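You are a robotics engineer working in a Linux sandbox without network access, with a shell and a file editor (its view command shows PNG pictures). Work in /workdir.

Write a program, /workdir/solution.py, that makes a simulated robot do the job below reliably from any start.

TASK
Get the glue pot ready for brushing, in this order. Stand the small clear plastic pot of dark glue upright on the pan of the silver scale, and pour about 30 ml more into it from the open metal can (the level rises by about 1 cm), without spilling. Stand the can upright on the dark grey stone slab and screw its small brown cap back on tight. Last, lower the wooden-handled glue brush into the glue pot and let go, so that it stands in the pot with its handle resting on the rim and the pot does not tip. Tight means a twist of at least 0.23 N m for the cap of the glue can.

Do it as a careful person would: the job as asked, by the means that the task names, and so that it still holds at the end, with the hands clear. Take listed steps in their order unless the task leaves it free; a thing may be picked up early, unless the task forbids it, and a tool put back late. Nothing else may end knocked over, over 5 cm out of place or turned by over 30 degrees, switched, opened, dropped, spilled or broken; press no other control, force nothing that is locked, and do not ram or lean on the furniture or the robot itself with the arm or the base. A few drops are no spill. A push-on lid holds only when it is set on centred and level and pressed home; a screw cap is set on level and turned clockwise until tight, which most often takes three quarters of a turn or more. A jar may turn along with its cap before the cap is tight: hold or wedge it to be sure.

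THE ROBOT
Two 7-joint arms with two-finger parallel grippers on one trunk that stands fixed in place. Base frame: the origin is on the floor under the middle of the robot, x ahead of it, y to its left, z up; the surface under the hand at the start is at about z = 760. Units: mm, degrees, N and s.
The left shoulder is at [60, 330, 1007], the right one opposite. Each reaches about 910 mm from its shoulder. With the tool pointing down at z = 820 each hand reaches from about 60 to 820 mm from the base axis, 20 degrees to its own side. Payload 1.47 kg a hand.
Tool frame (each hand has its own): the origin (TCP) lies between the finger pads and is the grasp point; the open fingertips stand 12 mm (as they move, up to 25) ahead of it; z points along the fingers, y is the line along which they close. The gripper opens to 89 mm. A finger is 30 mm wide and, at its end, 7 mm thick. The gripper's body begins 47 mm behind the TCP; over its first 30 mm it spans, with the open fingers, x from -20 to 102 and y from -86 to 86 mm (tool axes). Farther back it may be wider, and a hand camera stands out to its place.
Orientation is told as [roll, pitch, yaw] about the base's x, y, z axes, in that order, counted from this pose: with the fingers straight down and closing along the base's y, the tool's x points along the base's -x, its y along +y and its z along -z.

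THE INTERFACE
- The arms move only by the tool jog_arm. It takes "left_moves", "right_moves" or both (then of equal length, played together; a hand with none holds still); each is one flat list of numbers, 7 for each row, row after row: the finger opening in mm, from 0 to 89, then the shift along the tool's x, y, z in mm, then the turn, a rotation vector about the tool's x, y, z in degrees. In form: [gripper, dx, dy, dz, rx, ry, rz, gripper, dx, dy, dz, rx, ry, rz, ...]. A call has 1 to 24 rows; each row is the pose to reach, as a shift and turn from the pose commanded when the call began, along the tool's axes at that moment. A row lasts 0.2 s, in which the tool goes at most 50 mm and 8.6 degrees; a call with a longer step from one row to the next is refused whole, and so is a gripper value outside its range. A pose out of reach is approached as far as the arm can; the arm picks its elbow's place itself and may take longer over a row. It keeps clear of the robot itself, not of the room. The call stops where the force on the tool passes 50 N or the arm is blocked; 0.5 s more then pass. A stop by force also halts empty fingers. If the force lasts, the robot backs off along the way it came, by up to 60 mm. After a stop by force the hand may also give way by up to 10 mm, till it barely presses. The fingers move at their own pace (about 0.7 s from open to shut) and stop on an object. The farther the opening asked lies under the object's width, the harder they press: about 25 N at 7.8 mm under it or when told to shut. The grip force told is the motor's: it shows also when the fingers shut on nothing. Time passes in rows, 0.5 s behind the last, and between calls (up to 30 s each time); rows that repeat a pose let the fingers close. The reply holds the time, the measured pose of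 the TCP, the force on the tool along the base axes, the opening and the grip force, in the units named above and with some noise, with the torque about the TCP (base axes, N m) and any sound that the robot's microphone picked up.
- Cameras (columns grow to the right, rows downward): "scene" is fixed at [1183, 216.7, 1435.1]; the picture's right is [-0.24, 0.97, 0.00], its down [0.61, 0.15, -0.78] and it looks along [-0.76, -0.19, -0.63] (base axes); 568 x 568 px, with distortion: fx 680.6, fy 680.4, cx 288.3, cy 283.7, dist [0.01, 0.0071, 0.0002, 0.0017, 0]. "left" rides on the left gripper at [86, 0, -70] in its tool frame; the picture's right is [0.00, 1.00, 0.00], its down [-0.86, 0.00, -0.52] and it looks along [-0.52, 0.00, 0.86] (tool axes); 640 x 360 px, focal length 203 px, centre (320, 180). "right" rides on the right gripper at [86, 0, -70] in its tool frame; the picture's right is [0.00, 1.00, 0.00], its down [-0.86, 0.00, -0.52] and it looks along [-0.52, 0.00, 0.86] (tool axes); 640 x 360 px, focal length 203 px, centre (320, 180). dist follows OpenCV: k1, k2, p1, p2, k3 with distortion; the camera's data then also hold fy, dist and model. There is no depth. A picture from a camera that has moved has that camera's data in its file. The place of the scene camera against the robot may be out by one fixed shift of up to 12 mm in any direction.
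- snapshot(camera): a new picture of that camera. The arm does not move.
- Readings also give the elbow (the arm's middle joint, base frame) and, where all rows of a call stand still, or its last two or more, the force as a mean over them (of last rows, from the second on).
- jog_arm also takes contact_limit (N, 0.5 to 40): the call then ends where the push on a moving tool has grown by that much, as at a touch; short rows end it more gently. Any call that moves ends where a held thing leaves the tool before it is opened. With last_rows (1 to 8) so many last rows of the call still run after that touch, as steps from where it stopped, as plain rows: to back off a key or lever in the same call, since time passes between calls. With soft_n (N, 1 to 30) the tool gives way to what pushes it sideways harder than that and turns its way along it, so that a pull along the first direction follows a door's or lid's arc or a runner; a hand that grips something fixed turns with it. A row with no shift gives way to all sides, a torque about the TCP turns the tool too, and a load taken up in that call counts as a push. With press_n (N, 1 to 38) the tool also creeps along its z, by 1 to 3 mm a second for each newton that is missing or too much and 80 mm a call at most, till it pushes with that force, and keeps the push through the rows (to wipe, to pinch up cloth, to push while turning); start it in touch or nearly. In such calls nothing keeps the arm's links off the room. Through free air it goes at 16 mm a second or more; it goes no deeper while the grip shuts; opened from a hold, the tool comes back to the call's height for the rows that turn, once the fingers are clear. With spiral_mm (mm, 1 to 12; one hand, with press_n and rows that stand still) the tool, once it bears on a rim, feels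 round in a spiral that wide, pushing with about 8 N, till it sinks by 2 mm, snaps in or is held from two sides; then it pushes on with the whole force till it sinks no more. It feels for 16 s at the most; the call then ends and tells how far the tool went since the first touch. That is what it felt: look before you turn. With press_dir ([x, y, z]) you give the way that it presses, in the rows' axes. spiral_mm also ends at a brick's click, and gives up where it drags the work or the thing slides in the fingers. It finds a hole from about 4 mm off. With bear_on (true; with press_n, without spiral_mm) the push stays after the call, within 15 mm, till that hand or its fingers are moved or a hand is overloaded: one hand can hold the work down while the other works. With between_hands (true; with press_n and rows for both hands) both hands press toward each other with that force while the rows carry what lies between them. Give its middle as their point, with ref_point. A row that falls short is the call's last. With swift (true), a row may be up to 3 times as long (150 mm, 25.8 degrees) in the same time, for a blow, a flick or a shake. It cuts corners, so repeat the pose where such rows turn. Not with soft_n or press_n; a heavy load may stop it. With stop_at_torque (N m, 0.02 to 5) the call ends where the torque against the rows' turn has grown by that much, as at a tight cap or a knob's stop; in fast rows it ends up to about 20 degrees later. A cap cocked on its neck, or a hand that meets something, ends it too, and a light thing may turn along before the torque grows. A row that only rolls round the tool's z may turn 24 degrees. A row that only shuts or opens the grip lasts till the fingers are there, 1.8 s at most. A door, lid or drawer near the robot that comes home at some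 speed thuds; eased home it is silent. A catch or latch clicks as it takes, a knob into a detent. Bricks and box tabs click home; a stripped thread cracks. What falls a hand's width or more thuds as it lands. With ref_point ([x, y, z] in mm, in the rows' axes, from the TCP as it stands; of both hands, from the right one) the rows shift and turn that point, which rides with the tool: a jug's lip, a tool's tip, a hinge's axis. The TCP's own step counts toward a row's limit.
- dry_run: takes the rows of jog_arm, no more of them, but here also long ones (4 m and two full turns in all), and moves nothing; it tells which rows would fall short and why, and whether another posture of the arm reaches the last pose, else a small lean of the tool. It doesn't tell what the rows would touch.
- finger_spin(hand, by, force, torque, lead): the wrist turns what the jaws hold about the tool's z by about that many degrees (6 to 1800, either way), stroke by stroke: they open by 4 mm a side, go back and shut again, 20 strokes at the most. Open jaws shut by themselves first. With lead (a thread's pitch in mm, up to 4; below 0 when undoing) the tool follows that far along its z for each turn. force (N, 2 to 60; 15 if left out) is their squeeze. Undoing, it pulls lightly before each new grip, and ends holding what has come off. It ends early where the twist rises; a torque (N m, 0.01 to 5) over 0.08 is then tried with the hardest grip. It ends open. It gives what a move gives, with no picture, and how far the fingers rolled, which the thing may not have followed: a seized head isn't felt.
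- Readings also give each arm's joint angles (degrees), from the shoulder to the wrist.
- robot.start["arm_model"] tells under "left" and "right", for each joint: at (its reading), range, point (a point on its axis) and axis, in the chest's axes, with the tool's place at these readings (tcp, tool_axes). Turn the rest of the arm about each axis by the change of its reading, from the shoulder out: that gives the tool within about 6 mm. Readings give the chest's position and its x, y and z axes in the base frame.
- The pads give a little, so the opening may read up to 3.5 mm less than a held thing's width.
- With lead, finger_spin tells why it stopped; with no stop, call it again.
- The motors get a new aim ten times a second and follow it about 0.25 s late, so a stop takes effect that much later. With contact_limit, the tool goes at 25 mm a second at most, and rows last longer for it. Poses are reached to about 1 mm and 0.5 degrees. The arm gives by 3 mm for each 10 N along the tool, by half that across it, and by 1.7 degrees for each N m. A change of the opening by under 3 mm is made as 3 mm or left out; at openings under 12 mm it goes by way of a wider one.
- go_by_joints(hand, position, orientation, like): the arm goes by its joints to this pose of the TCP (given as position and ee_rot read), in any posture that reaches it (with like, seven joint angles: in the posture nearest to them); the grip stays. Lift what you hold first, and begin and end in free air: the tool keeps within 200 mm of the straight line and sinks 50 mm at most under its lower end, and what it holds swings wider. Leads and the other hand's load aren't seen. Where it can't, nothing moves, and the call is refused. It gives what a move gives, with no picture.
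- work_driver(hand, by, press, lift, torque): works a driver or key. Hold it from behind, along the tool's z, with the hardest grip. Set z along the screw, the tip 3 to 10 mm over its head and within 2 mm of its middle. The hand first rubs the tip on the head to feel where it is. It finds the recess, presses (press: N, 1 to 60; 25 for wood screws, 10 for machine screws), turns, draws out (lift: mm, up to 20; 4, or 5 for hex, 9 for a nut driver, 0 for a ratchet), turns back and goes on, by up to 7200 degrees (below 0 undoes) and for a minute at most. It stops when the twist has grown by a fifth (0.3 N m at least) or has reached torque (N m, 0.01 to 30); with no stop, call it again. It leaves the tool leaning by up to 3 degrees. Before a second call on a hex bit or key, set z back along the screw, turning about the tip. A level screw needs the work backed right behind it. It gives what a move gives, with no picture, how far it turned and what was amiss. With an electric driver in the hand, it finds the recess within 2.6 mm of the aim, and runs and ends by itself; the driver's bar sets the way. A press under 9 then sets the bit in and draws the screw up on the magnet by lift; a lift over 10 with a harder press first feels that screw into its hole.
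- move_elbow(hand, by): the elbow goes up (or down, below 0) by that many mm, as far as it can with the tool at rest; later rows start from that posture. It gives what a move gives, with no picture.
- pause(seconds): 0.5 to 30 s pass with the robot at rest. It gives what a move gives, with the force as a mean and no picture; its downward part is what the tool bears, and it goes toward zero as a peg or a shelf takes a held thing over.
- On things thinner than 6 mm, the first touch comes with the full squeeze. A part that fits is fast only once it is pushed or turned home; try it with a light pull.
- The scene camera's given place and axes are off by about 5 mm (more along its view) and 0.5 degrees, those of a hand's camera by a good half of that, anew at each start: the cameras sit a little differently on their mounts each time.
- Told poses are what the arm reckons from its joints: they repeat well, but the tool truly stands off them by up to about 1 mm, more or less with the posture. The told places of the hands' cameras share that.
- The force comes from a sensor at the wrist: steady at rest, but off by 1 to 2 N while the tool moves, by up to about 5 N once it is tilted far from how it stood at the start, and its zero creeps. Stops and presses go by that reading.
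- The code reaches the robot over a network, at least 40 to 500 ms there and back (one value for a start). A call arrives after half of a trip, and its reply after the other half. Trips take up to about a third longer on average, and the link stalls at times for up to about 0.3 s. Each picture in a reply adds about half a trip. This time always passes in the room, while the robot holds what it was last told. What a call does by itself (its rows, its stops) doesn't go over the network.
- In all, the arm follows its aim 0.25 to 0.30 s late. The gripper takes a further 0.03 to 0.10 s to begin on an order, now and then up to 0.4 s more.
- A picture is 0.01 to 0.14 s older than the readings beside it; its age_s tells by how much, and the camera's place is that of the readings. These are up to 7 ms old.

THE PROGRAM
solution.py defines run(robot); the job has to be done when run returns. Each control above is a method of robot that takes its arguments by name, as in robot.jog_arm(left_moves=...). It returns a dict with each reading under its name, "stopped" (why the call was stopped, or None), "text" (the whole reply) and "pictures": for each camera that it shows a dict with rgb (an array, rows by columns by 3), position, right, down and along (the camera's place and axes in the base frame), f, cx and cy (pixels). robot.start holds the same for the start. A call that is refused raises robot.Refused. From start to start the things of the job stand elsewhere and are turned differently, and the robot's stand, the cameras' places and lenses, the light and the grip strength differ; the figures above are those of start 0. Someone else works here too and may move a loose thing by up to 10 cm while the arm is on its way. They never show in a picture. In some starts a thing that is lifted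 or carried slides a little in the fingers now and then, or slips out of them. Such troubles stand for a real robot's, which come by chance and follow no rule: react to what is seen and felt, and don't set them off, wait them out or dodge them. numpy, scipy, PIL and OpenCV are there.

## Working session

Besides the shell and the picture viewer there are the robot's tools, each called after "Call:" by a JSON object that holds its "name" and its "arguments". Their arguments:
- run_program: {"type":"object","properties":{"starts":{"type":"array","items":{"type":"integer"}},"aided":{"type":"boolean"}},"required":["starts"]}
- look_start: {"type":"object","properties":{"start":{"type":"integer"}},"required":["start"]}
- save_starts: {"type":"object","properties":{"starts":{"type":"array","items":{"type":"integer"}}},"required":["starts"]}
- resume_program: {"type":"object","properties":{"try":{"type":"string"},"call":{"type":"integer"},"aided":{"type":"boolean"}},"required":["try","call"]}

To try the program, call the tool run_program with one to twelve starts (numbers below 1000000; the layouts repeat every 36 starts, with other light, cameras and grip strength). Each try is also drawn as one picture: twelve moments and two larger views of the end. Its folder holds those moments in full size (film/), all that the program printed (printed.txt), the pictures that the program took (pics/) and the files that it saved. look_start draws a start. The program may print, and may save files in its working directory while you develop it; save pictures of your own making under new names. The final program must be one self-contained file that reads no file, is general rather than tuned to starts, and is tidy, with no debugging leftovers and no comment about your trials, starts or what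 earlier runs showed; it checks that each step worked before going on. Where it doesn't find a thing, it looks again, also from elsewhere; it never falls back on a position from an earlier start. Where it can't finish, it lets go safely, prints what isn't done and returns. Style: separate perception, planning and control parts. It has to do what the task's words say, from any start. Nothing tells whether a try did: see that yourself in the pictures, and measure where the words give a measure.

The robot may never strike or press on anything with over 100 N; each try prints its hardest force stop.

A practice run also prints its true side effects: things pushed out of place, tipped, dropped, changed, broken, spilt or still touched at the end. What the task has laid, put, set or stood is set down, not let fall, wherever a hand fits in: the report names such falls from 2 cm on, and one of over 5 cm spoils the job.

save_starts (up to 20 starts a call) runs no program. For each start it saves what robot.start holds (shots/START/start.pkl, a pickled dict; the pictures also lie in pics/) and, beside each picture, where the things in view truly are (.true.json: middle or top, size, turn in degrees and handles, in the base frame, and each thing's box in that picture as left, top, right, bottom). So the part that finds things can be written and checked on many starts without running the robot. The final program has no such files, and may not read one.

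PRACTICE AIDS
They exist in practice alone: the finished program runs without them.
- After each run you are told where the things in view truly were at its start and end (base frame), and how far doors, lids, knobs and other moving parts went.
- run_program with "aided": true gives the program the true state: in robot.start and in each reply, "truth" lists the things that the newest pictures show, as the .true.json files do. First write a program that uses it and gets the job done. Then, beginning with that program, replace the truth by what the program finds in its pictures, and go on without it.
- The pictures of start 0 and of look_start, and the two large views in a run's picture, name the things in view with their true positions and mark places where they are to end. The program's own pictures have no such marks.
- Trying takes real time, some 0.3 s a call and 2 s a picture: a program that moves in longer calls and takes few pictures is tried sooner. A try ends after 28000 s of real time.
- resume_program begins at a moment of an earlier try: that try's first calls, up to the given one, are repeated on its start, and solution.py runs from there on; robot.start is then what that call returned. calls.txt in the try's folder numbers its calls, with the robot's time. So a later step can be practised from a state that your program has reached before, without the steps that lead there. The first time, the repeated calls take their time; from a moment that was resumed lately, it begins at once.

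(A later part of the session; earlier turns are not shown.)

```bash
cd /workdir; sed -n 1,520p solution.py
```

```text
"""Gets the glue pot ready for brushing.

The pot goes on the scale and is topped up from the can, by the scale's display. The can goes on
the slab and is capped. The brush is stood in the pot. Units: mm, degrees, N, g and s.
"""
import contextlib
import itertools
import warnings
from collections import namedtuple
from dataclasses import dataclass
from functools import partial

import cv2
import numpy as np
from scipy.ndimage import map_coordinates
from scipy.spatial.transform import Rotation

# ======================================================================================
# Sizes and geometry
# ======================================================================================

TABLE = 760.0
POT_RADIUS, POT_HEIGHT = 34.0, 62.0
CAN_RADIUS, CAN_HEIGHT, NECK_RADIUS = 43.0, 166.0, 16.0
CAP_RADIUS, CAP_HEIGHT, CAP_SEAT = 18.5, 15.0, 154.0  # its seat is over the can's foot
BRUSH_LENGTH, BRUSH_RADIUS = 170.0, 5.5
BRUSH_TIP = np.array([-31.0, 0.0, BRUSH_RADIUS])  # from under the ferrule, x toward the handle
SLAB_HALF, SLAB_TOP = (100.0, 100.0), TABLE + 30
SCALE_HALF, PAN_HALF, PAN_TOP = (110.0, 85.0), (70.0, 70.0), TABLE + 18
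PAN_MIDDLE, DISPLAY_MIDDLE, TARE_BUTTON = (18, 0, 18), (-86, 0, 18.5), (-86, -55, 0)
GLUE_DENSITY = 1.2  # g/ml

UP = np.array([0.0, 0.0, 1.0])
FINGERS_DOWN = np.diag([-1.0, 1.0, -1.0])
CAMERA_IN_TOOL = np.array([86.0, 0.0, -70.0])

Pose = namedtuple("Pose", "place axes")
"""A place (..., 3) and a rotation matrix (..., 3, 3); leading dimensions list alternatives."""


def vector(*parts):
    return np.stack(np.broadcast_arrays(*parts), -1).astype(float)


def heading(azimuth):
    return vector(np.cos(np.radians(azimuth)), np.sin(np.radians(azimuth)), 0)


def azimuth_of(direction):
    return np.degrees(np.arctan2(direction[..., 1], direction[..., 0]))


def turn(axis, degrees):
    rotvec = np.asarray(axis, float) * np.radians(degrees)[..., None]
    return Rotation.from_rotvec(rotvec.reshape(-1, 3)).as_matrix().reshape(rotvec.shape + (3,))


def turn_between(axes, other):
    """The rotation vector, along the first axes, that turns them into the others."""
    return Rotation.from_matrix(inverse(axes) @ other).as_rotvec(degrees=True)


def inverse(axes):
    return np.swapaxes(axes, -1, -2)


def rotate(axes, direction):
    return (axes @ np.asarray(direction, float)[..., None])[..., 0]


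def point_of(pose, local):
    return pose.place + rotate(pose.axes, local)


def upright(place, azimuth):
    return Pose(place, turn(UP, azimuth))


def shifted(pose, by):
    return Pose(pose.place + by, pose.axes)


def tool_axes(azimuth, tilt, roll=0.0):
    """Fingers tilted from straight down toward an azimuth; at roll 0 the camera is on top."""
    return turn(UP, azimuth) @ turn([0, -1, 0], tilt) @ FINGERS_DOWN @ turn(UP, roll + 180.0)


def carrying(thing, in_tool):
    """The tool pose that brings a held thing, which sits at in_tool, to the pose thing."""
    axes = thing.axes @ inverse(in_tool.axes)
    return Pose(thing.place - rotate(axes, in_tool.place), axes)


def seen_from(tool, thing):
    return Pose(rotate(inverse(tool.axes), thing.place - tool.place),
                inverse(tool.axes) @ thing.axes)


def composed(tool, in_tool):
    return Pose(point_of(tool, in_tool.place), tool.axes @ in_tool.axes)


def at_height(place, height):
    return vector(place[..., 0], place[..., 1], height)


def spacing(a, b):
    """Level distance between two places."""
    return np.linalg.norm((a - b)[..., :2], axis=-1)


def grid(*ranges):
    return np.stack(np.meshgrid(*ranges, indexing="ij"), -1).reshape(-1, len(ranges))


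def ramp(value, zero, one):
    return np.clip((value - zero) / (one - zero), 0, 1)


# ======================================================================================
# Perception
# ======================================================================================

Part = namedtuple("Part", "cue points normals low high depth")
"""A convex upright prism of one colour cue; depth is how far in from its outline that holds."""
Sighting = namedtuple("Sighting", "pose score")


@dataclass(eq=False)
class Thing:
    """How a thing looks and how it is searched for. Its origin is the middle of its foot."""

    name: str
    parts: list
    step: float
    turns: tuple = (0,)
    least: float = 0.4  # the lowest score that counts as seen
    rod: bool = False


def disc(cue, radius, low, high, middle=(0, 0)):
    normals = heading(np.arange(0, 360, 15.0))[:, :2]
    return Part(cue, radius * normals + middle, normals, low, high, 0.45 * radius)


def block(cue, half, low, high, middle=(0, 0)):
    points, normals = [], []
    for axis, side in itertools.product((0, 1), (-1, 1)):
        count = 8 if half[1 - axis] >= 0.7 * half[axis] else 2
        for along in np.linspace(-0.8, 0.8, count + 2)[1:-1] * (1.0 if count == 2 else 1.25):
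            points.append(np.roll([side, along], axis) * half + middle)
            normals.append(np.roll([side, 0], axis))
    return Part(cue, np.array(points), np.array(normals), low, high, min(0.8 * min(half), 16))


def rod_end(at, outward):
    normals = np.tile([outward, 0.0], (3, 1))
    return Part("wood", vector(at, [-2, 0, 2]), normals, BRUSH_RADIUS, BRUSH_RADIUS, 12)


POT = Thing("glue pot", [disc("glue", 32, 2, 23)], 6)
HELD_POT = Thing("glue pot", POT.parts, 6, least=0.2)
CAN = Thing("can", [disc("black", 15, CAN_HEIGHT, CAN_HEIGHT)], 4)
HELD_CAN = Thing("can", [disc("dark", 15, CAN_HEIGHT, CAN_HEIGHT)], 4)
CAP = Thing("cap", [disc("brown", CAP_RADIUS, 0, CAP_HEIGHT)], 5)
CAP_ON_SIDE = Thing("cap", [block("brown", (CAP_HEIGHT / 2, CAP_RADIUS), 20, 20)], 4, tuple(range(-90, 90, 10)))
CAPPED_CAN = Thing("capped can", [disc("brown", CAP_RADIUS, CAP_SEAT, CAP_SEAT + CAP_HEIGHT)], 5, least=0.5)
SLAB = Thing("slab", [block("stone", (99, 99), 22, 27)], 12, tuple(range(0, 90, 9)), 0.35)
SCALE = Thing("scale", [block("silver", SCALE_HALF, 15, 18)], 12, tuple(range(0, 180, 9)), 0.35)
BUTTON = Thing("tare button", [disc("dark", 11, 19, 19)], 3)
BRUSH = Thing("brush", [block("grey", (12, 4.5), BRUSH_RADIUS, BRUSH_RADIUS),
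                        block("wood", (63.5, 6), BRUSH_RADIUS, BRUSH_RADIUS, (75.5, 0))],
              4, tuple(range(0, 360, 4)), 0.25, rod=True)
NEAR_BRUSH = Thing("brush", [BRUSH.parts[0], BRUSH.parts[1]._replace(cue="brown")],  # in the hand's shadow
                   4, BRUSH.turns, 0.25, rod=True)
HANDLE = Thing("brush handle", [block("wood", (42, 6), BRUSH_RADIUS, BRUSH_RADIUS, (97, 0))],
               4, rod=True)
HELD_BRUSH = Thing("brush", [rod_end(139, 1), rod_end(12, -1), rod_end(-30, -1)], 4, least=0.1, rod=True)


class View:
    """A picture with its camera, and maps of colour cues taken relative to the table top."""

    def __init__(self, picture, tool, gap, mount):
        self.picture, self.tool, self.gap = picture, tool, gap
        self.place = point_of(tool, mount)
        self.axes = np.array([picture["right"], picture["down"], picture["along"]], float)
        self.rgb = picture["rgb"].astype(np.float32) + 2
        self.cues = self._cues()
        hidden = self._own_hand()
        for cue in self.cues.values():
            cue[hidden] = np.nan

    def _cues(self):
        red, green, blue = np.moveaxis(self.rgb, -1, 0)
        tan = (red > 1.08 * green) & (red < 1.7 * green) & (green > 1.2 * blue) & (green > 60)
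        table = np.median(self.rgb[tan], 0) if tan.sum() > 500 else np.float32([225, 175, 105])
        red, light, blue = np.moveaxis(np.log(self.rgb / table), -1, 0)
        cool = blue - red
        redness = red - light + 0.33 * cool  # nil for the table, for grey and for any blend of them
        grey, not_scarlet = ramp(cool, 0.15, 0.45), ramp(redness, 0.46, 0.38)
        return {
            "glue": ramp(light, -0.25, -0.85) * ramp(cool, 0.55, 0.35) * not_scarlet,
            "black": ramp(light, -0.9, -1.7) * ramp(redness - ramp(light, -1.7, -5), 0.25, 0.15),
            "brown": ramp(redness, 0.025, 0.12) * not_scarlet,
            "stone": grey * ramp(light, 0.05, -0.15),
            "silver": grey * ramp(light, -0.65, -0.3),
            "grey": grey,
            "dark": ramp(np.exp(light), 0.8, 0.05),
            "wood": ramp(3 * redness - light, 0.0, 0.8) * (1 - grey),
        }

    def _own_hand(self):
        """Mask of the pixels that the camera's own gripper may cover."""
        mask = np.zeros(self.rgb.shape[:2], np.uint8)
        mask[332:] = 1
        half, share = self.gap / 2, self.gap / 89
        tip = 25 - 12 * share ** 3
        finger = grid([-16, 16], [half, half + 9], [tip - 44, tip])
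        link = np.vstack([grid([-19, 19], [half + 2, half + 21], [tip - 42]),
                          grid([-19, 19], [0.6 * half, 54 + 34 * share], [-58])])
        for corners, side in itertools.product((finger, link), (-1, 1)):
            outline = self.project(point_of(self.tool, corners * [1, side, 1]))
            cv2.fillConvexPoly(mask, cv2.convexHull(np.int32(np.round(outline))), 1)
        return cv2.dilate(mask, np.ones((3, 3), np.uint8)) > 0

    def project(self, points):
        picture = self.picture
        x, y, depth = np.moveaxis((points - self.place) @ self.axes.T, -1, 0)
        x, y = (np.where(depth > 5, part / np.maximum(depth, 5), 5.0) for part in (x, y))
        return picture["f"] * vector(x, y) + [picture["cx"] - 0.5, picture["cy"] - 0.5]

    def sample(self, image, points):
        """Values of an image of this view at points in space; NaN outside it."""
        column, row = np.moveaxis(self.project(points), -1, 0)
        return map_coordinates(image, [row, column], order=1, cval=np.nan)

    def pixel_size(self, place):
        return np.linalg.norm(place - self.place) / self.picture["f"]


def refine(score_of, start, span, rounds):
    """Climbs a score on shrinking grids; score_of takes rows of parameters and the grid's scale."""
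    best = np.array(start, float)
    steps = grid(*[np.linspace(-1, 1, 7) if width else [0.0] for width in span])
    for scale in 0.55 ** np.arange(rounds):
        trials = best + steps * span * scale
        scores = score_of(trials, scale)
        best = trials[scores >= scores.max() - 1e-3].mean(0)
    return best


def camera_offset(views):
    """How far a hand's camera sits from its told place, in tool axes, by its open fingers."""
    def edge_contrast(view, offsets):
        half, light = view.gap / 2, np.log(view.rgb.mean(-1))
        edges = [((-15, half, -21), (-15, half, 7), (-1, -1, 0)),
                 ((-11, half, 11.5), (10, half, 11.5), (0, -1, 1)),
                 ((15, half + 2.5, 11), (15, half + 6, 11), (1, 0, 1)),
                 ((15, half + 7, -3), (15, half + 7, 7), (1, 1, 0)),
                 ((15, half + 8, -21), (15, half + 8, -9), (1, 1, 0))]
        total = 0.0
        for (start, end, outward), side in itertools.product(edges, (-1, 1)):
            points = np.linspace(start, end, 8) + np.multiply.outer([-1, -0.4, 0.4, 1], outward)[:, None]
            values = view.sample(light, point_of(view.tool, points * [1, side, 1])
                                 - (offsets @ view.tool.axes.T)[:, None, None])
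            total += np.clip(values[:, 2:].mean(1) - values[:, :2].mean(1), -1, 2).mean(1)
        return total

    def score_of(offsets, _=None):
        return sum(edge_contrast(view, offsets) for view in views)

    coarse = grid(*[np.arange(-7, 7.1, 1.4)] * 3)
    return refine(score_of, coarse[score_of(coarse).argmax()], [1.5] * 3, 4)


def contrast(view, part, poses, reach):
    """For each pose: how much stronger the part's cue is inside its outline than outside."""
    eye = rotate(inverse(poses.axes), view.place - poses.place)
    facing = ((eye[:, None, :2] - part.points) * part.normals).sum(-1) > 0
    reach = min(max(reach, 2.2 * view.pixel_size(poses.place.mean(0))), part.depth)
    rings = part.points + reach * np.multiply.outer([-1, -0.4, 0.4, 1], part.normals)
    local = vector(rings[..., 0], rings[..., 1], np.where(facing, part.low, part.high)[:, None])
    points = poses.place[:, None, None] + local @ inverse(poses.axes)[:, None]
    values = view.sample(view.cues[part.cue], points)
    step = values[:, :2].mean(1) - values[:, 2:].mean(1)
    return np.nansum(step, 1) / np.maximum((~np.isnan(step)).sum(1), 0.6 * len(part.points))


def rolled_toward(view, poses):
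    """Poses of a round rod, rolled about its length until its top faces the camera."""
    middle, along = point_of(poses, BRUSH_RADIUS * UP), poses.axes[..., 0]
    side = np.cross(view.place - middle, along)
    side /= np.linalg.norm(side, axis=-1, keepdims=True)
    top = np.cross(along, side)
    return Pose(middle - BRUSH_RADIUS * top, np.stack([along, side, top], -1))


def match(views, thing, poses, reach):
    """How well a thing at each pose agrees with each view, from 0 to 1."""
    shown = [rolled_toward(view, poses) if thing.rod else poses for view in views]
    scores = np.array([[contrast(view, part, as_shown, reach) for part in thing.parts]
                       for view, as_shown in zip(views, shown)])
    return (scores.mean(1) + scores.min(1)) / 2


def judged(views, thing, pose):
    """A pose with its score, by the two views that agree with it best."""
    scores = match(views, thing, Pose(pose.place[None], pose.axes[None]), 1.6 * thing.step)[:, 0]
    return Sighting(pose, np.sort(scores)[-2:].mean())


def find_standing(views, thing, places):
    """The best sighting of a thing that stands at about one of these places."""
    first = thing.parts[0]
    reaches = np.abs((first.points * first.normals).sum(1))
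    probes = heading(np.arange(0, 360, 45.0)) * [[[0.6 * reaches.min()]], [[1.5 * reaches.max()]]]
    probes = places[:, None, None] + first.high * UP + probes
    values = np.sort(np.nan_to_num([view.sample(view.cues[first.cue], probes) for view in views]))
    promise = values[:, :, 0].mean(-1) - (values[:, :, 1].mean(-1) + values[:, :, 1, -2]) / 2
    likely = places[np.argsort(-np.maximum(promise, 0).sum(0))[:120]]
    trials = np.array([(*place, yaw) for place in likely for yaw in thing.turns])

    def score_of(rows, scale):
        return match(views, thing, upright(rows[:, :3], rows[:, 3]), 1.6 * thing.step * scale).mean(0)

    span = [thing.step, thing.step, 0, np.ptp(thing.turns[:2])]
    best = refine(score_of, trials[score_of(trials, 1).argmax()], span, 6)
    return judged(views, thing, upright(best[:3], best[3]))


def find_near(views, thing, place, within):
    offsets = np.arange(-within, within + 1, thing.step)
    return find_standing(views, thing, place + grid(offsets, offsets, [0]))


def corrected(view, thing, known, sighting):
    """A thing's pose by a new sighting; a flat look tells only how far aside it is."""
    sight_line = known.place + thing.parts[0].high * UP - view.place
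    shift, along = sighting.pose.place - known.place, heading(azimuth_of(sight_line))
    if spacing(sight_line, 0) > -1.4 * sight_line[2]:
        shift -= along * (along @ shift)
    return Pose(known.place + shift, sighting.pose.axes if thing.rod else known.axes)


def shows_hollow(view, cap):
    """Whether a cap, seen from straight above, is much darker within its rim than on it."""
    rings = np.multiply.outer([12, 17], heading(np.arange(0, 360, 10.0)))
    within, rim = np.nanmean(view.sample(np.log(view.rgb[..., 0]), cap + CAP_HEIGHT * UP + rings), 1)
    return within < rim - 0.17


def facing_display(views, scale, before):
    """Of a scale's two possible poses, the one with the tare button in place; in doubt, as before."""
    def support(pose):
        kept = pose.axes[:, 0] @ before.axes[:, 0] if before else 0
        return find_near(views, BUTTON, point_of(pose, TARE_BUTTON), 9).score + 0.06 * kept

    return max(scale, Pose(scale.place, scale.axes @ turn(UP, 180)), key=support)


Freedom = namedtuple("Freedom", "point bounds")
"""Bounds on how far a held thing shifts along its x, y and z, and turns about y at a point."""


def find_held(view, thing, grasped, freedom):
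    """Where a thing sits in the tool now, given how it was grasped."""
    def in_tool(rows):
        axes = grasped.axes @ turn([0, 1, 0], rows[..., 3])
        point = point_of(grasped, freedom.point + rows[..., :3])
        return Pose(point - rotate(axes, freedom.point), axes)

    def score_of(rows, scale):
        scores = match([view], thing, composed(view.tool, in_tool(rows)), 1.6 * thing.step * scale)[0]
        return scores - 0.002 * np.abs(rows[:, 3])

    trials = grid(*(np.arange(low, high + 1, 4.0) for low, high in freedom.bounds))
    span = [min(high - low, 4) for low, high in freedom.bounds]
    best = refine(score_of, trials[score_of(trials, 1).argmax()], span, 6)
    return Sighting(in_tool(best), score_of(best[None], 1)[0])


def find_leaning(views, pot, toward):
    """The best sighting of the brush as it leans in the pot, more or less toward an azimuth."""
    azimuths = toward + np.arange(-75, 76, 2.5)
    azimuth, lean, inset = grid(azimuths, np.arange(31, 48, 2.0), [18, 22, 26, 30]).T
    axes = turn(UP, azimuth) @ turn([0, 1, 0], lean - 90)
    tips = pot.place + 6 * UP - inset[:, None] * heading(azimuth)
    poses = Pose(tips - rotate(axes, BRUSH_TIP), axes)
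    scores = match(views, HANDLE, poses, 1.6 * HANDLE.step).max(0)
    best = scores.argmax()
    return Sighting(Pose(poses.place[best], poses.axes[best]), scores[best])


FONT = """
..+####+... ....+++.... ..++###+... ..++###+... .....+##+.. .########+.
.+######+.. ..+####.... .+#######+. .+#######.. ....+###+.. .###++#+#+.
.###..+##.. .+#####.... .###..+##+. +##+..+##+. ...++###+.. .##+.......
+##+...##+. .++.+##.... +##+...###. ++++...##+. ...++###+.. .##+.......
+##....##+. ....+##.... .......##+. .......##+. ..+#+++#+.. .##+.++....
+##....##+. ....+##.... ......+##+. ......+#+.. .+#++++#+.. +#######+..
+##....###. ....+##.... .....+##+.. ...+####... .+#+..+#+.. +########+.
+##....###. ....+##.... ....+###... ...++###+.. +++...+#+.. +##+...###.
+##....##+. ....+##.... ...+##+.... ......+##+. +++..+##+.. .......+##.
+##....##+. ....+##.... ..+##+..... .......+##. ##########+ .......+##+
+##+...##+. ....+##.... .+##+...... +#+....+##. +#########+ .++....+##.
.###..+##.. ....+##+... +###+.++++. +##+..+##+. ......##+.. +##+..+##+.
.+######+.. .+########+ +#########. .+#######+. ......##+.. .########..
..+####+... .+########+ +#########. ..+####+... ......##+.. ..+####+...

...+####... ##########. ..+++##++.. ..+#####+.. ...........
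..#######.. +#########. .+#######+. .+#######+. ...........
.+##+.+##+. ......+##+. .+##...###. .##+..+###. ...........
.##+...++.. ......+##.. .##+...+##. +##+...+##. ..+++++.+++
+##........ .....+##+.. .##+...+##. +##+...+##. .+#####+##+
+##+++++... .....##+... ..##+.+##+. +##+...+##+ .###..+###+
+########.. ....+##.... ..+#####+.. +###+.+###+ +##+...+##+
+###..+##+. ....##+.... ..##++###+. .+########+ +##+...+##+
+##+...+##. ...+##+.... .##+...+##. ..+###++##+ +##....+##+
+##....+##. ...###..... .##+...+##+ .......+##. +##....+##+
+##+...+##. ..+###..... .##+...+##+ .+++...+##. +##+...+##+
.###..+##+. ..+##+..... .###...+##. .###++###+. .###+.+###+
.+#######.. ..+##...... .+###++##+. .+######+.. .+########+
..+####++.. ..###...... ..+#####+.. ..++##++... ..+##+..##+
........... ........... ........... ........... .......+##+
........... ........... ........... ........... .##+...+##.
........... ........... ........... ........... .+###+###+.
........... ........... ........... ........... ..+####++..
"""


def glyph_images():
    """The display's signs 0 to 9 and g, at two pixels a millimetre."""
    images = []
    for rows in FONT.strip().split("\n\n"):
        for glyph in zip(*(row.split() for row in rows.splitlines())):
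            ink = np.float32([[".+#".index(mark) / 2 for mark in row] for row in glyph])
            ink = np.pad(ink, ((1, 19 - len(ink)), (0, 0)))
            images.append(cv2.GaussianBlur(cv2.resize(ink, None, fx=2, fy=2), (0, 0), 0.7))
    return images


def display_ink(view, scale):
    """The display as from straight above, two pixels a millimetre: how much darker than its ground."""
    across, down = np.meshgrid(np.arange(-60, 52, 0.5), np.arange(-30, 30, 0.5))
    points = point_of(scale, DISPLAY_MIDDLE + vector(-down, -across, 0))
    image = np.nan_to_num(view.sample(view.rgb[..., 1], points))
    ground = cv2.morphologyEx(cv2.GaussianBlur(image, (0, 0), 1), cv2.MORPH_CLOSE, np.ones((15, 15)))
    return np.clip(1 - image / (ground + 1), 0, 1).astype(np.float32)


def read_grams(ink):
    """The number before the unit, read from right to left, or None where it can't be read."""
    fits = np.array([cv2.dilate(cv2.matchTemplate(ink, glyph, cv2.TM_CCOEFF_NORMED), np.ones((3, 3)))
                     for glyph in glyph_images()])
    digit, unit = fits[:10].max(0), fits[10]
    total = unit[:, 100:] + digit[:, 66:-34] + digit[:, 44:-56].clip(0.6)
    row, first = np.unravel_index(total.argmax(), total.shape)
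    faint, figures = ink[row + 8:row + 30, first + 102:first + 120].mean() / 4, ""
    for column in range(first + 66, first - 1, -22):
        cell = ink[row:row + 30, column:column + 20]
        if len(figures) == 3 or cell[2:12, 2:].mean() < faint:
            sign = -1 if cell[16:25, 8:18].mean(1).max() > 2.5 * faint else 1
            return sign * int(figures) if figures else None
        if min(digit[row, column], unit[row, first + 100]) < 0.7:
            break
        figures = str(fits[:10, row, column].argmax()) + figures
    return None


Obstacle = namedtuple("Obstacle", "top half radius")
"""An upright box with rounded corners, from the floor to the pose of its top."""


def rests_within(place, pose, half, margin=0.0):
    local = rotate(inverse(pose.axes), place - pose.place)
    return np.all(np.abs(local[..., :2]) <= np.array(half) - margin, axis=-1)


class Bench(dict):
    """The pose at which each thing was last seen."""

    PLATFORMS = {SCALE: (SCALE_HALF, PAN_TOP), SLAB: (SLAB_HALF, SLAB_TOP)}
    BULK = [  # top of its middle, half sides, radius of its corners
        (POT, (0, 0, POT_HEIGHT), (0, 0), POT_RADIUS),
        (CAN, (0, 0, 135), (0, 0), CAN_RADIUS),
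        (CAN, (0, 0, CAP_SEAT + CAP_HEIGHT), (0, 0), NECK_RADIUS),
        (SCALE, (0, 0, PAN_TOP - TABLE), SCALE_HALF, 0),
        (SLAB, (0, 0, SLAB_TOP - TABLE), SLAB_HALF, 0),
        (BRUSH, (BRUSH_TIP[0] + BRUSH_LENGTH / 2, 0, 11), (BRUSH_LENGTH / 2 - 8, 0), 4),
    ]

    @property
    def pan(self):
        return Pose(point_of(self[SCALE], PAN_MIDDLE), self[SCALE].axes)

    @property
    def pot_on_pan(self):
        return rests_within(self[POT].place, self.pan, PAN_HALF, POT_RADIUS)

    def can_on_slab(self, overhang):
        return rests_within(self[CAN].place, self[SLAB], SLAB_HALF, CAN_RADIUS - overhang)

    def search(self, views, thing):
        """The best sighting of a thing on the table or, if it is a loose one, on scale or slab."""
        places = grid(np.arange(290, 960, thing.step), np.arange(-470, 470, thing.step), [TABLE])
        if thing not in self.PLATFORMS:
            for platform, (half, top) in self.PLATFORMS.items():
                places[rests_within(places, self[platform], half), 2] = top
        if thing in (CAP, BRUSH):
            places = places[spacing(places, self[POT].place) > POT_RADIUS + 15]
        pose, score = find_standing(views, thing, places)
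        if thing is SCALE:
            pose = facing_display(views, pose, self.get(SCALE))
        return Sighting(pose, score)

    def obstacles(self, *without):
        return [Obstacle(Pose(point_of(self[thing], top), self[thing].axes), half, radius)
                for thing, top, half, radius in self.BULK if thing in self and thing not in without]
```

```bash
cd /workdir; sed -n 520,1010p solution.py
```

```text
# ======================================================================================
# Planning
# ======================================================================================

FREE_HEIGHT = TABLE + 290  # a tool up here is over everything on the table
WRIST_BEHIND_TCP, WRIST_REACH = 247.0, 660.0
TRIALS = 1500
RANDOM = np.random.default_rng(0)

LOOKOUTS = {  # a free hand rests at its first one
    "left": [Pose(vector(480, 250, 1160), tool_axes(0, 8, 180)),
             Pose(vector(600, 140, 1150), tool_axes(-20, 28, 180)),
             Pose(vector(500, 60, 1150), tool_axes(-15, 15, 180)),
             Pose(vector(370, 100, 1120), tool_axes(0, -5, 180))],
    "right": [Pose(vector(390, -370, 1140), tool_axes(25, 5, 180)),
              Pose(vector(610, -180, 1150), tool_axes(30, 28, 180)),
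              Pose(vector(520, -260, 1130), tool_axes(10, 12, 180)),
              Pose(vector(370, -200, 1120), tool_axes(0, -5, 180))],
}
ASIDE = Pose(vector(380, 420, 1140), tool_axes(0, 8, 180))  # leaves the pot to the right hand
SCALE_GATES = [(-150, 2, 0), (-25, -125, 0)]  # where the pot still just clears the scale's edge
POT_BERTH = 100.0  # how far from the open pot's middle the cap should stay
OPEN, NARROW = 89.0, 14.0


def grasp(offset, tilt, roll=0.0):
    """How a thing sits in a tool that has taken it at an offset from its origin."""
    return seen_from(Pose(vector(*offset), tool_axes(0, tilt, roll)), Pose(np.zeros(3), np.eye(3)))


Hold = namedtuple("Hold", "in_tool opening width stand_offs freedom")
"""A way to hold a thing. The stand-offs, each back and up, lead to it."""

POT_HOLD = Hold(grasp((0, 0, 38), 0, 180), OPEN, 67.5, [(0, 150), (0, 70), (0, 50)],
                Freedom((0, 0, 0), [(0, 0), (0, 0), (-32, 4), (0, 0)]))
CAN_HOLD = Hold(grasp((-5, 0, 80), 75), OPEN, 84.5, [(90, 70), (50, 22), (50, 0)],
                Freedom((0, 0, 0), [(-8, 8), (-1, 1), (-64, 8), (0, 0)]))
CAN_BRACE = Hold(grasp((-7, 0, 55), 82), OPEN, 84.5, [(110, 120), (60, 78), (60, 0)], None)
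CAP_HOLD = Hold(grasp((-4.5, 0, 30.5), 42), 55.0, 36.5, [(0, 110), (0, 45), (0, 33)], None)
TIPPING_HOLDS = {  # the cap sits at the fingers' very corner, so that it can be set down turned
    CAP: Hold(grasp((-9, 0, 27), 60), 55.0, 36.5, [(-20, 110), (-20, 45), (0, 33)], None),
    CAP_ON_SIDE: Hold(grasp((-18, 0, 27), 60), 55.0, 36.5, [(-25, 110), (-25, 55), (0, 40)], None),
}
BRUSH_GRIP = (78, 0, 26.5)
BRUSH_HOLD = Hold(grasp(BRUSH_GRIP, 0), 27.0, 11.5, [(0, 130), (0, 55), (0, 34)],
                  Freedom((78, 0, BRUSH_RADIUS), [(-24, 24), (0, 0), (0, 0), (-40, 40)]))
STROKE, THREAD_PITCH = 50.0, 3.0  # one stroke turns the cap this far
BRUSH_LEAN = 39.0  # at which the handle just meets the rim
BRUSH_RELEASE = 40.0  # an opening in which the handle can settle

Reach = namedtuple("Reach", "arm joints other_arm")
"""An arm, how it stands, and the balls that cover the other one."""
Route = namedtuple("Route", "pick way postures room")
"""The chosen alternative: its index, by name its poses and the joints at them, its least room."""
Pour = namedtuple("Pour", "azimuth postures")
"""Where the fingers point while pouring, and the postures that the arm goes through."""


class Setback(Exception):
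    """A step went wrong in a way that another go may put right."""


class Arm:
    """The kinematics and bulk of one arm, for many postures at a time."""

    def __init__(self, model, chest):
        self.zero = np.array(model["at"])
        self.low, self.high = np.array(model["range"]).T
        self.points = point_of(chest, model["point"])
        self.shoulder = self.points[0]
        axes = rotate(chest.axes, model["axis"])
        self.axes = axes / np.linalg.norm(axes, axis=1, keepdims=True)
        self.crosses = np.array([np.cross(np.eye(3), axis) for axis in self.axes])
        tool = Rotation.from_matrix(np.transpose(model["tool_axes"])).as_matrix()
        self.tool = composed(chest, Pose(np.array(model["tcp"]), tool))

    def bearing(self, place):
        return azimuth_of(place - self.shoulder)

    def raised(self, pose):
        """A tool pose lifted to free air, and drawn in as far as the arm's length asks."""
        place = at_height(pose.place, np.maximum(pose.place[..., 2], FREE_HEIGHT))
        wrist = place - WRIST_BEHIND_TCP * pose.axes[..., 2] - self.shoulder
        excess = spacing(wrist, 0) - np.sqrt(np.maximum(WRIST_REACH ** 2 - wrist[..., 2] ** 2, 0))
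        return Pose(place - heading(azimuth_of(wrist)) * np.maximum(excess, 0)[..., None], pose.axes)

    def forward(self, joints):
        """The tool's poses, and each joint's point and axis."""
        angles = np.radians(joints - self.zero).T[..., None, None]
        axes, shift = np.broadcast_to(np.eye(3), (len(joints), 3, 3)), 0.0
        points, directions = [], []
        for point, axis, cross, angle in zip(self.points, self.axes, self.crosses, angles):
            points.append(axes @ point + shift)
            directions.append(axes @ axis)
            axes = axes @ (np.eye(3) + np.sin(angle) * cross + (1 - np.cos(angle)) * (cross @ cross))
            shift = points[-1] - axes @ point
        return composed(Pose(shift, axes), self.tool), np.stack(points, 1), np.stack(directions, 1)

    def solve(self, goal, joints, rounds):
        """Joints that reach the goal poses with least motion, and by how much they miss."""
        for remaining in range(rounds, -1, -1):
            tool, points, directions = self.forward(joints)
            twist = Rotation.from_matrix(goal.axes @ inverse(tool.axes)).as_rotvec()
            error = np.hstack([goal.place - tool.place, 200 * twist])
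            if not remaining:
                return joints, np.linalg.norm(error, axis=1)
            rates = np.dstack([np.cross(directions, tool.place[:, None] - points), 200 * directions])
            damped = inverse(rates) @ rates + 100 * np.eye(6)
            change = np.degrees(rates @ np.linalg.solve(damped, error[..., None]))[..., 0]
            change *= np.minimum(1, 25 / (np.abs(change).max(1, keepdims=True) + 1e-9))
            joints = np.clip(joints + change, self.low, self.high)

    def balls(self, joints, gap):
        """Centres and radii of balls that cover the hand and the forearm; the elbow comes last."""
        half, share = gap / 2, gap / 89
        pairs = [(x, half + 4, 18 - 12 * share ** 3, 7) for x in (-8, 8)]
        pairs += [(0, half + 9, -25, 16), (0, 42 + 34 * share, -45 - 25 * share ** 2, 13),
                  (0, 27, -72, 27), (0, 20, -105, 33)]
        hand = np.array([(x, side * y, z, radius) for x, y, z, radius in pairs for side in (-1, 1)]
                        + [(-42, 0, -102, 23), (93, 0, -87, 21), (0, 0, -140, 46), (0, 0, -185, 45)])
        tool, points, directions = self.forward(joints)
        elbow, wrist = points[:, 3], points[:, 4]
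        forearm = directions[:, 4] * ((elbow - wrist) * directions[:, 4]).sum(1, keepdims=True)
        links = [wrist + side * 35 * directions[:, 5] for side in (-1, 1)]
        links += [wrist + part * forearm for part in (0.25, 0.5, 0.75)] + [elbow]
        centres = np.hstack([tool.place[:, None] + hand[:, :3] @ inverse(tool.axes), np.stack(links, 1)])
        return centres, np.r_[hand[:, 3], 48, 48, 52, 52, 52, 85]


def beside(points, obstacle):
    """Level distance from an obstacle's side; below 0 within it."""
    out = np.abs((points - obstacle.top.place) @ obstacle.top.axes[:, :2]) - obstacle.half
    return np.linalg.norm(np.maximum(out, 0), axis=-1) + np.minimum(out.max(-1), 0) - obstacle.radius


def roominess(centres, radii, obstacles, other_arm):
    """How much room each posture leaves; the slim parts of the hand need less than the links."""
    bulky = radii >= 45
    room = np.where(bulky, centres[..., 2] - TABLE, np.inf)
    for obstacle in obstacles:
        aside, above = beside(centres, obstacle), centres[..., 2] - obstacle.top.place[2]
        outside = np.hypot(np.maximum(aside, 0), np.maximum(above, 0))
        room = np.minimum(room, outside + np.minimum(np.maximum(aside, above), 0))
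    others, other_radii = other_arm
    apart = (centres ** 2).sum(-1)[..., None] + (others ** 2).sum(-1) - 2 * centres @ others.T
    room = np.minimum(room, (np.sqrt(np.abs(apart)) - other_radii).min(-1) - 20) - radii
    return np.where(bulky, room, 10 + 2 * room).min(-1)


def best_route(reach, way, obstacles, cost=0.0, gap=OPEN, regroup=True):
    """Picks, among alternative ways, the one that the arm can follow with most room to spare.

    With regroup the arm goes to the first pose by its joints, in any posture; else it jogs there.
    """
    arm = reach.arm
    way = {name: Pose(np.broadcast_to(place, (TRIALS, 3)), np.broadcast_to(axes, (TRIALS, 3, 3)))
           for name, (place, axes) in way.items()}

    def ease(postures):
        centres, radii = arm.balls(postures, gap)
        margin = np.minimum(postures - arm.low, arm.high - postures).min(1)
        sagging = np.maximum(arm.shoulder[2] + 15 - centres[:, -1, 2], 0)
        outward = centres[:, -1, 1] * np.sign(arm.shoulder[1])  # an elbow on its own side is out of the way
        room = roominess(centres, radii, obstacles, reach.other_arm)
        return np.min([room, 2 * margin, 10 + 0.2 * outward], 0).clip(None, 50) - sagging

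    def by_joints(goal, postures):
        blend = RANDOM.uniform(0, 1.5, (TRIALS, 1)).clip(0, 1)
        seeds = postures + blend * (0.9 * RANDOM.uniform(arm.low, arm.high, (TRIALS, 7)) - postures)
        reached, miss = arm.solve(goal, seeds, 30)
        eases = [ease(postures + share * (reached - postures)) for share in np.linspace(0.2, 1, 7)]
        begin, halfway = (arm.forward(each)[0].place for each in (postures, (postures + reached) / 2))
        swing = np.linalg.norm(halfway - (begin + goal.place) / 2, axis=1)
        travel = 0.03 * np.abs(reached - postures).max(1) + 20 * ramp(swing, 150, 250)
        return reached, np.min(eases, 0) - travel - 100 * np.maximum(miss - 1, 0)

    def by_jogging(goal, postures):
        begin = arm.forward(postures)[0]
        shift = goal.place - begin.place
        twist = turn_between(begin.axes, goal.axes)
        lengths = np.maximum(np.linalg.norm(shift, axis=1) / 45, np.linalg.norm(twist, axis=1) / 10)
        steps, eases = int(np.median(lengths)) + 1, []
        for share in np.arange(1, steps + 1) / steps:
            before, between = postures, Pose(begin.place + share * shift, begin.axes @ turn(twist, share))
            postures, miss = arm.solve(between, before, 3)
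            jerk = np.maximum(np.abs(postures - before).max(1) - 12, 0)
            eases.append(ease(postures) - 2 * jerk - 100 * np.maximum(miss - 1, 0))
        return postures, np.min(eases, 0)

    alive, postures, trail = np.arange(TRIALS), np.tile(reach.joints, (TRIALS, 1)), {}
    worst, total = np.full(TRIALS, np.inf), np.zeros(TRIALS)
    for legs, (name, goal) in enumerate(way.items(), 1):
        travel = by_joints if regroup and legs == 1 else by_jogging
        postures, eased = travel(Pose(goal.place[alive], goal.axes[alive]), postures)
        trail[name] = dict(zip(alive, postures))
        worst[alive], total[alive] = np.minimum(worst[alive], eased), total[alive] + eased
        keep = np.argsort((cost - worst - total / legs)[alive])[:max(3 * len(alive) // 4, 300)]
        alive, postures = alive[keep], postures[keep]
    pick = alive[0]
    if worst[pick] < -14:
        raise Setback("no way for the arm with room enough")
    return Route(pick, {name: Pose(pose.place[pick], pose.axes[pick]) for name, pose in way.items()},
                 {name: trail[name][pick] for name in way}, worst[pick])


def spread(low, high):
    return RANDOM.uniform(low, high, TRIALS)


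def low_heights(place):
    """Heights at which to carry a small thing from a place; most of them just clear the slab."""
    return max(SLAB_TOP + 15, place[2] + 20) + 220 * spread(0, 1) ** 5


def passing_height(bench, thing, radius, *places):
    """The height for a thing's foot, just over whatever lies near its way through these places."""
    path = np.linspace(places[:-1], places[1:], 30)
    return 16 + max(obstacle.top.place[2] for obstacle in bench.obstacles(thing)
                    if beside(path, obstacle).min() < radius + 18)


def backed(tool, by, up=0.0):
    """A tool pose drawn back level, against the way its fingers point, and lifted."""
    return shifted(tool, up * UP - by * heading(azimuth_of(tool.axes[..., 2])))


def viewpoints(target, azimuth, elevation, distance, swivel):
    """Tool poses, camera toward the arm's side, that show a target from a direction."""
    toward = -(heading(azimuth) * np.cos(np.radians(elevation))[:, None]
               + UP * np.sin(np.radians(elevation))[:, None])
    facing = azimuth + 180 + swivel
    ahead = np.degrees(np.arctan2((toward * heading(facing)).sum(1), -toward[:, 2]))
    axes = tool_axes(facing, ahead - 20, 180)
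    return Pose(target - toward * distance[:, None] - axes @ CAMERA_IN_TOOL, axes)


def withdrawn(tool):
    return shifted(tool, -70 * tool.axes[..., 2])


def taking_way(arm, thing, hold):
    """From free air by two places to look from, and one to go straight in from, to the grasp."""
    take = carrying(thing, hold.in_tool)
    far, near, poised = (backed(take, *stand_off) for stand_off in hold.stand_offs)
    return {"enter": arm.raised(far), "far": far, "near": near, "poised": poised, "take": take}


def leaving_way(arm, tool):
    return {"clear": withdrawn(tool), "leave": arm.raised(withdrawn(tool))}


def plan_rest(reach, bench, lookout):
    return best_route(reach, {"enter": lookout}, bench.obstacles())


def plan_pot(reach, bench):
    """From above; then a low carry, onto the scale by a gate that leads past the tare button."""
    pot, spot = bench[POT].place, point_of(bench.pan, [-10, -10, 0])
    gates = point_of(bench[SCALE], SCALE_GATES)
    heights = np.array([passing_height(bench, POT, POT_RADIUS, pot, gate, spot) for gate in gates])
    gate, height = gates[np.argmin(spacing(gates, pot) + 20 * heights)], heights.min()
    taking, setting = spread(-40, 130), spread(-20, 60)
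    way = taking_way(reach.arm, upright(pot, taking), POT_HOLD)
    put = carrying(upright(spot, setting), POT_HOLD.in_tool)
    way |= {"lift": shifted(way["take"], (height - pot[2]) * UP),
            "gate": carrying(upright(at_height(gate, height), setting), POT_HOLD.in_tool),
            "over": shifted(put, (height - spot[2]) * UP), "put": put}
    return best_route(reach, way | leaving_way(reach.arm, put), bench.obstacles(POT),
                      0.1 * np.abs(taking) + 0.1 * np.abs(setting))


def pouring(pot, azimuth, tilt):
    """The can's pose, tipped to the left of an azimuth, with its lip over the pot."""
    height = np.interp(tilt, [0, 30, 45, 60, 75, 90, 110], [160, 140, 112, 84, 58, 36, 30])
    aside = np.interp(tilt, [0, 30, 45, 60], [90, 45, 22, 10])
    lip = pot + (POT_HEIGHT + height) * UP + aside * heading(azimuth - 90)
    axes = turn(heading(azimuth), -tilt) @ turn(UP, azimuth)
    return Pose(lip - rotate(axes, [0, NECK_RADIUS, CAN_HEIGHT]), axes)


def can_spot(bench, left, right):
    """The place on the slab nearest to its middle that both arms reach with ease."""
    room = SLAB_HALF[0] - CAN_RADIUS - 10
    offsets = grid(np.linspace(-room, room, 25), np.linspace(-room, room, 25), [SLAB_TOP - TABLE])
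    places = point_of(bench[SLAB], offsets)
    stretch = (np.maximum(spacing(places, left.shoulder) - 760, 0) ** 2
               + np.maximum(spacing(places, right.shoulder) - 785, 0) ** 2)
    return places[np.argmin(stretch + 0.05 * spacing(offsets, 0) ** 2)]


def setting_way(arm, spot, height, in_tool):
    put = carrying(upright(spot, arm.bearing(spot) + spread(-35, -5)), in_tool)
    return {"over": shifted(put, (height - spot[2]) * UP), "put": put} | leaving_way(arm, put)


def plan_can(reach, bench, spot):
    """From the side, in a posture that lasts through pouring and setting down."""
    arm, can, pot = reach.arm, bench[CAN].place, bench[POT].place
    azimuth = arm.bearing(pot) + spread(-32, -12)
    tipping = [pouring(pot, azimuth, tilt) for tilt in (0, 45, 80, 110, 45, 0)]
    beside_pot = tipping[0].place.mean(0)
    height = passing_height(bench, CAN, CAN_RADIUS, can, beside_pot, spot, can)
    way = taking_way(arm, upright(can, arm.bearing(can) + spread(-42, -10)), CAN_HOLD)
    way["lift"] = shifted(way["take"], (height - can[2]) * UP)
    by_pot = dict(enumerate(carrying(pose, CAN_HOLD.in_tool) for pose in tipping))
    by_pot = {"beside": shifted(by_pot[0], (height - beside_pot[2]) * UP)} | by_pot
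    way |= by_pot | setting_way(arm, spot, height, CAN_HOLD.in_tool)
    route = best_route(reach, way, bench.obstacles(CAN))
    return route, Pour(azimuth[route.pick], [route.postures[name] for name in by_pot])


def plan_setting(reach, bench, spot, height, in_tool):
    way = setting_way(reach.arm, spot, height, in_tool)
    return best_route(reach, way, bench.obstacles(CAN), regroup=False)


def plan_reading(reach, bench):
    """A view of the display from the left, under the pouring hand."""
    side = azimuth_of(bench[SCALE].axes[:, 0]) + spread(95, 135)
    distance, swivel = spread(235, 290), spread(-10, 75)
    look = viewpoints(point_of(bench[SCALE], DISPLAY_MIDDLE), side, spread(38, 47), distance, swivel)
    way = {"enter": reach.arm.raised(backed(look, 40)), "look": look}
    return best_route(reach, way, bench.obstacles(CAN), 0.1 * distance, gap=NARROW)


def cap_hold(arm, can):
    """Fingers at a slant, so that the camera looks down on cap and mouth; flatter for a far can."""
    far = ramp(spacing(can, arm.shoulder), 800, 860)
    return CAP_HOLD._replace(in_tool=grasp((-4.5 - 4 * far, 0, 30.5 - far), 42 + 8 * far))


def turning_way(arm, can, hold):
    seat = can + CAP_SEAT * UP
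    cap = upright(seat, arm.bearing(seat) + STROKE / 2 + spread(-15, 15))
    begin = carrying(cap, hold.in_tool)
    end = carrying(Pose(seat, cap.axes @ turn(UP, -STROKE)), hold.in_tool)
    return {"begin": begin, "end": end, "again": begin, "last": end} | leaving_way(arm, end)


def capping_way(arm, can, hold):
    """Up beside the can, in over its mouth and through the strokes."""
    way = turning_way(arm, can, hold)
    hover = backed(way["begin"], 50, 42)
    rise = shifted(hover, -spread(90, 170)[:, None] * heading(arm.bearing(can) - spread(0, 50)))
    return {"rise": rise, "hover": hover} | way


def crowding(pot, *poses):
    """By how much a way through these poses cuts into the berth round the pot."""
    places = np.array([np.broadcast_to(pose.place, (TRIALS, 3)) for pose in poses])
    path = np.linspace(places[:-1], places[1:], 20)
    return np.maximum(POT_BERTH - spacing(path, pot.place).min((0, 1)), 0)


def plan_cap(reach, bench, hold):
    """The cap is carried low to where it waits while the other hand takes hold of the can."""
    arm, cap, can = reach.arm, bench[CAP].place, bench[CAN].place
    way = taking_way(arm, upright(cap, arm.bearing(cap) + spread(-25, 35)), hold)
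    height, toward_other_arm = low_heights(cap), spread(-30, 18)
    spot = can - spread(200, 300)[:, None] * heading(arm.bearing(can) + toward_other_arm)
    waiting = upright(at_height(spot, height), arm.bearing(spot) + spread(-10, 25))
    way["lift"] = shifted(way["take"], (height - cap[2])[:, None] * UP)
    way |= {"wait": carrying(waiting, hold.in_tool)} | capping_way(arm, can, hold)
    crowded = crowding(bench[POT], *(way[name] for name in ("lift", "wait", "rise", "hover")))
    cost = 0.3 * height + 0.4 * np.maximum(toward_other_arm, 0) + crowded
    return best_route(reach, way, bench.obstacles(), cost, hold.opening)


def plan_inspection(reach, bench):
    cap = bench[CAP].place
    way = taking_way(reach.arm, upright(cap, reach.arm.bearing(cap) + spread(-60, 60)), CAP_HOLD)
    return best_route(reach, {name: way[name] for name in ("enter", "far")}, bench.obstacles())


def plan_tipping(reach, bench, lie):
    """A quarter turn of the cap, away from the robot; it is set down on a clear spot close by."""
    arm, cap, obstacles = reach.arm, bench[CAP], bench.obstacles()
    if lie is CAP:
        cap = upright(cap.place, arm.bearing(cap.place) + spread(-70, 70))
    spot = vector(spread(420, 560), spread(-190, 80), TABLE)
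    cramped = np.maximum(60 - np.min([beside(spot, obstacle) for obstacle in obstacles], 0), 0)
    way = taking_way(arm, cap, TIPPING_HOLDS[lie])
    height = low_heights(cap.place) + 30
    facing = np.clip(arm.bearing(spot) + spread(-30, 30), -60, 60)
    put = Pose(spot + 28.5 * UP, tool_axes(facing, -30))
    way |= {"lift": Pose(at_height(way["take"].place, height), way["take"].axes),
            "over": Pose(at_height(spot, height), put.axes), "put": put}
    cost = 0.1 * spacing(spot, cap.place) + 0.3 * height + 3 * cramped
    return best_route(reach, way | leaving_way(arm, put), obstacles, cost, CAP_HOLD.opening)


def plan_capping(reach, bench, hold):
    way = capping_way(reach.arm, bench[CAN].place, hold)
    crowded = crowding(bench[POT], reach.arm.forward(reach.joints[None])[0], way["rise"], way["hover"])
    return best_route(reach, way, bench.obstacles(), crowded, hold.opening, regroup=False)


def plan_retightening(reach, bench, hold):
    way = turning_way(reach.arm, bench[CAN].place, hold)
    way = taking_way(reach.arm, composed(way["begin"], hold.in_tool), hold) | way
    return best_route(reach, way, bench.obstacles(), gap=hold.opening)


def plan_brace(reach, bench):
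    """The other hand's hold on the can, as low as the slab allows."""
    foot, lower = bench[CAN].place, spread(-10, 18).clip(0)
    can = upright(foot - lower[:, None] * UP, reach.arm.bearing(foot) + spread(-30, 40))
    return best_route(reach, taking_way(reach.arm, can, CAN_BRACE), bench.obstacles(CAN), -lower)


def brush_pose(tip, facing, tilt, roll):
    """The brush with its tip at a place, as a tool with that azimuth, tilt and roll would hold it."""
    axes = tool_axes(facing, tilt, roll) @ BRUSH_HOLD.in_tool.axes
    return Pose(tip - rotate(axes, BRUSH_TIP), axes)


def dipping_way(arm, pot, in_tool):
    """The brush goes in leaning, till its tip is at the far wall and its handle at the rim."""
    facing, tilt = arm.bearing(pot) + spread(-25, 25), spread(65, 90)
    roll = np.degrees(np.arccos(np.cos(np.radians(BRUSH_LEAN)) / np.sin(np.radians(tilt))))
    roll *= RANDOM.choice([-1, 1], TRIALS)
    leaning = heading(azimuth_of(tool_axes(facing, tilt, roll)[..., 0]))
    tips = {"above": pot + 115 * UP, "rim": pot + 78 * UP, "put": pot + 8 * UP - 22 * leaning}
    way = {name: carrying(brush_pose(tip, facing, tilt, roll), in_tool) for name, tip in tips.items()}
    return way | leaving_way(arm, way["put"])


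def off_walls(brush, obstacles):
    """Where the fingers aim for the brush: within their play, away from what is close beside it."""
    right, left = (min(beside(point_of(brush, (BRUSH_GRIP[0], aside, 0)), obstacle) for obstacle in obstacles)
                   for aside in (-25, 25))
    return shifted(brush, 4 * (ramp(right, 14, 6) - ramp(left, 14, 6)) * brush.axes[:, 1])


def plan_brush(reach, bench):
    """From above; then the brush is carried low, past the near side of the can, and up to the pot."""
    arm, brush, pot = reach.arm, bench[BRUSH], bench[POT].place
    way = taking_way(arm, off_walls(brush, bench.obstacles(BRUSH)), BRUSH_HOLD)
    height, facing = low_heights(brush.place), arm.bearing(pot) + spread(-15, 15)
    passing = at_height(bench[CAN].place - spread(150, 220)[:, None] * heading(0), height + BRUSH_GRIP[2])
    nearby = brush_pose(pot + (POT_HEIGHT + 60) * UP - 100 * heading(facing), facing, 60, 0)
    way |= {"lift": shifted(way["take"], (height - brush.place[2])[:, None] * UP),
            "pass": Pose(passing, tool_axes(spread(-10, 20), 0)), "nearby": carrying(nearby, BRUSH_HOLD.in_tool)}
    way |= dipping_way(arm, pot, BRUSH_HOLD.in_tool)
    return best_route(reach, way, bench.obstacles(BRUSH), 0.3 * height, BRUSH_HOLD.opening)


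def plan_dip(reach, bench, in_tool):
    way = dipping_way(reach.arm, bench[POT].place, in_tool)
    return best_route(reach, way, bench.obstacles(BRUSH), gap=BRUSH_RELEASE, regroup=False)


class Dosing:
    """Chooses short pours, each from what the one before it gave."""

    EMPTY_CAN = 200.0
    FLOW = 0.5  # ml in one row, for each degree of tilt past the brink
    DRAIN = 16.0  # ml that move the brink by one degree
    RAMP_ROWS = 1.5

    def __init__(self, can_weight):
        millilitres = (can_weight / 0.00981 - self.EMPTY_CAN) / GLUE_DENSITY
        self.brink = min(self.brink_for(millilitres), 89) - 4
        self.flowing = False

    @staticmethod
    def brink_for(millilitres):
        """The tilt at which that much glue reaches the can's lip."""
        x, y, z = grid(np.arange(-42, 43, 3.0), np.arange(-42, 43, 3.0), np.arange(2.5, CAN_HEIGHT, 3)).T
        inside = np.hypot(x, y) < np.interp(z, [122, 150], [41.5, 15])
        tilts = np.radians(np.arange(110.0, 30.0, -1))
        heights = np.outer(np.cos(tilts), z[inside] - CAN_HEIGHT) - np.outer(np.sin(tilts), x[inside] - 15)
        return np.interp(millilitres, 0.027 * (heights < 0).sum(1), np.degrees(tilts))

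    def next_pour(self, missing):
        """The tilt to go to and the number of rows to stay there."""
        portion = missing if self.flowing and missing < 12 else min(0.6 * missing, 13)
        head = np.clip(portion / (self.FLOW * (4 + self.RAMP_ROWS)), 1.8, 3.5)
        rows = np.clip(round(portion / (self.FLOW * head) - self.RAMP_ROWS), 1, 6 if self.flowing else 4)
        return self.brink + head, int(rows)

    def note(self, tilt, rows, gained):
        self.brink = tilt - gained / (self.FLOW * (rows + self.RAMP_ROWS)) + gained / self.DRAIN
        self.flowing |= gained > 1


# ======================================================================================
# Control
# ======================================================================================
```

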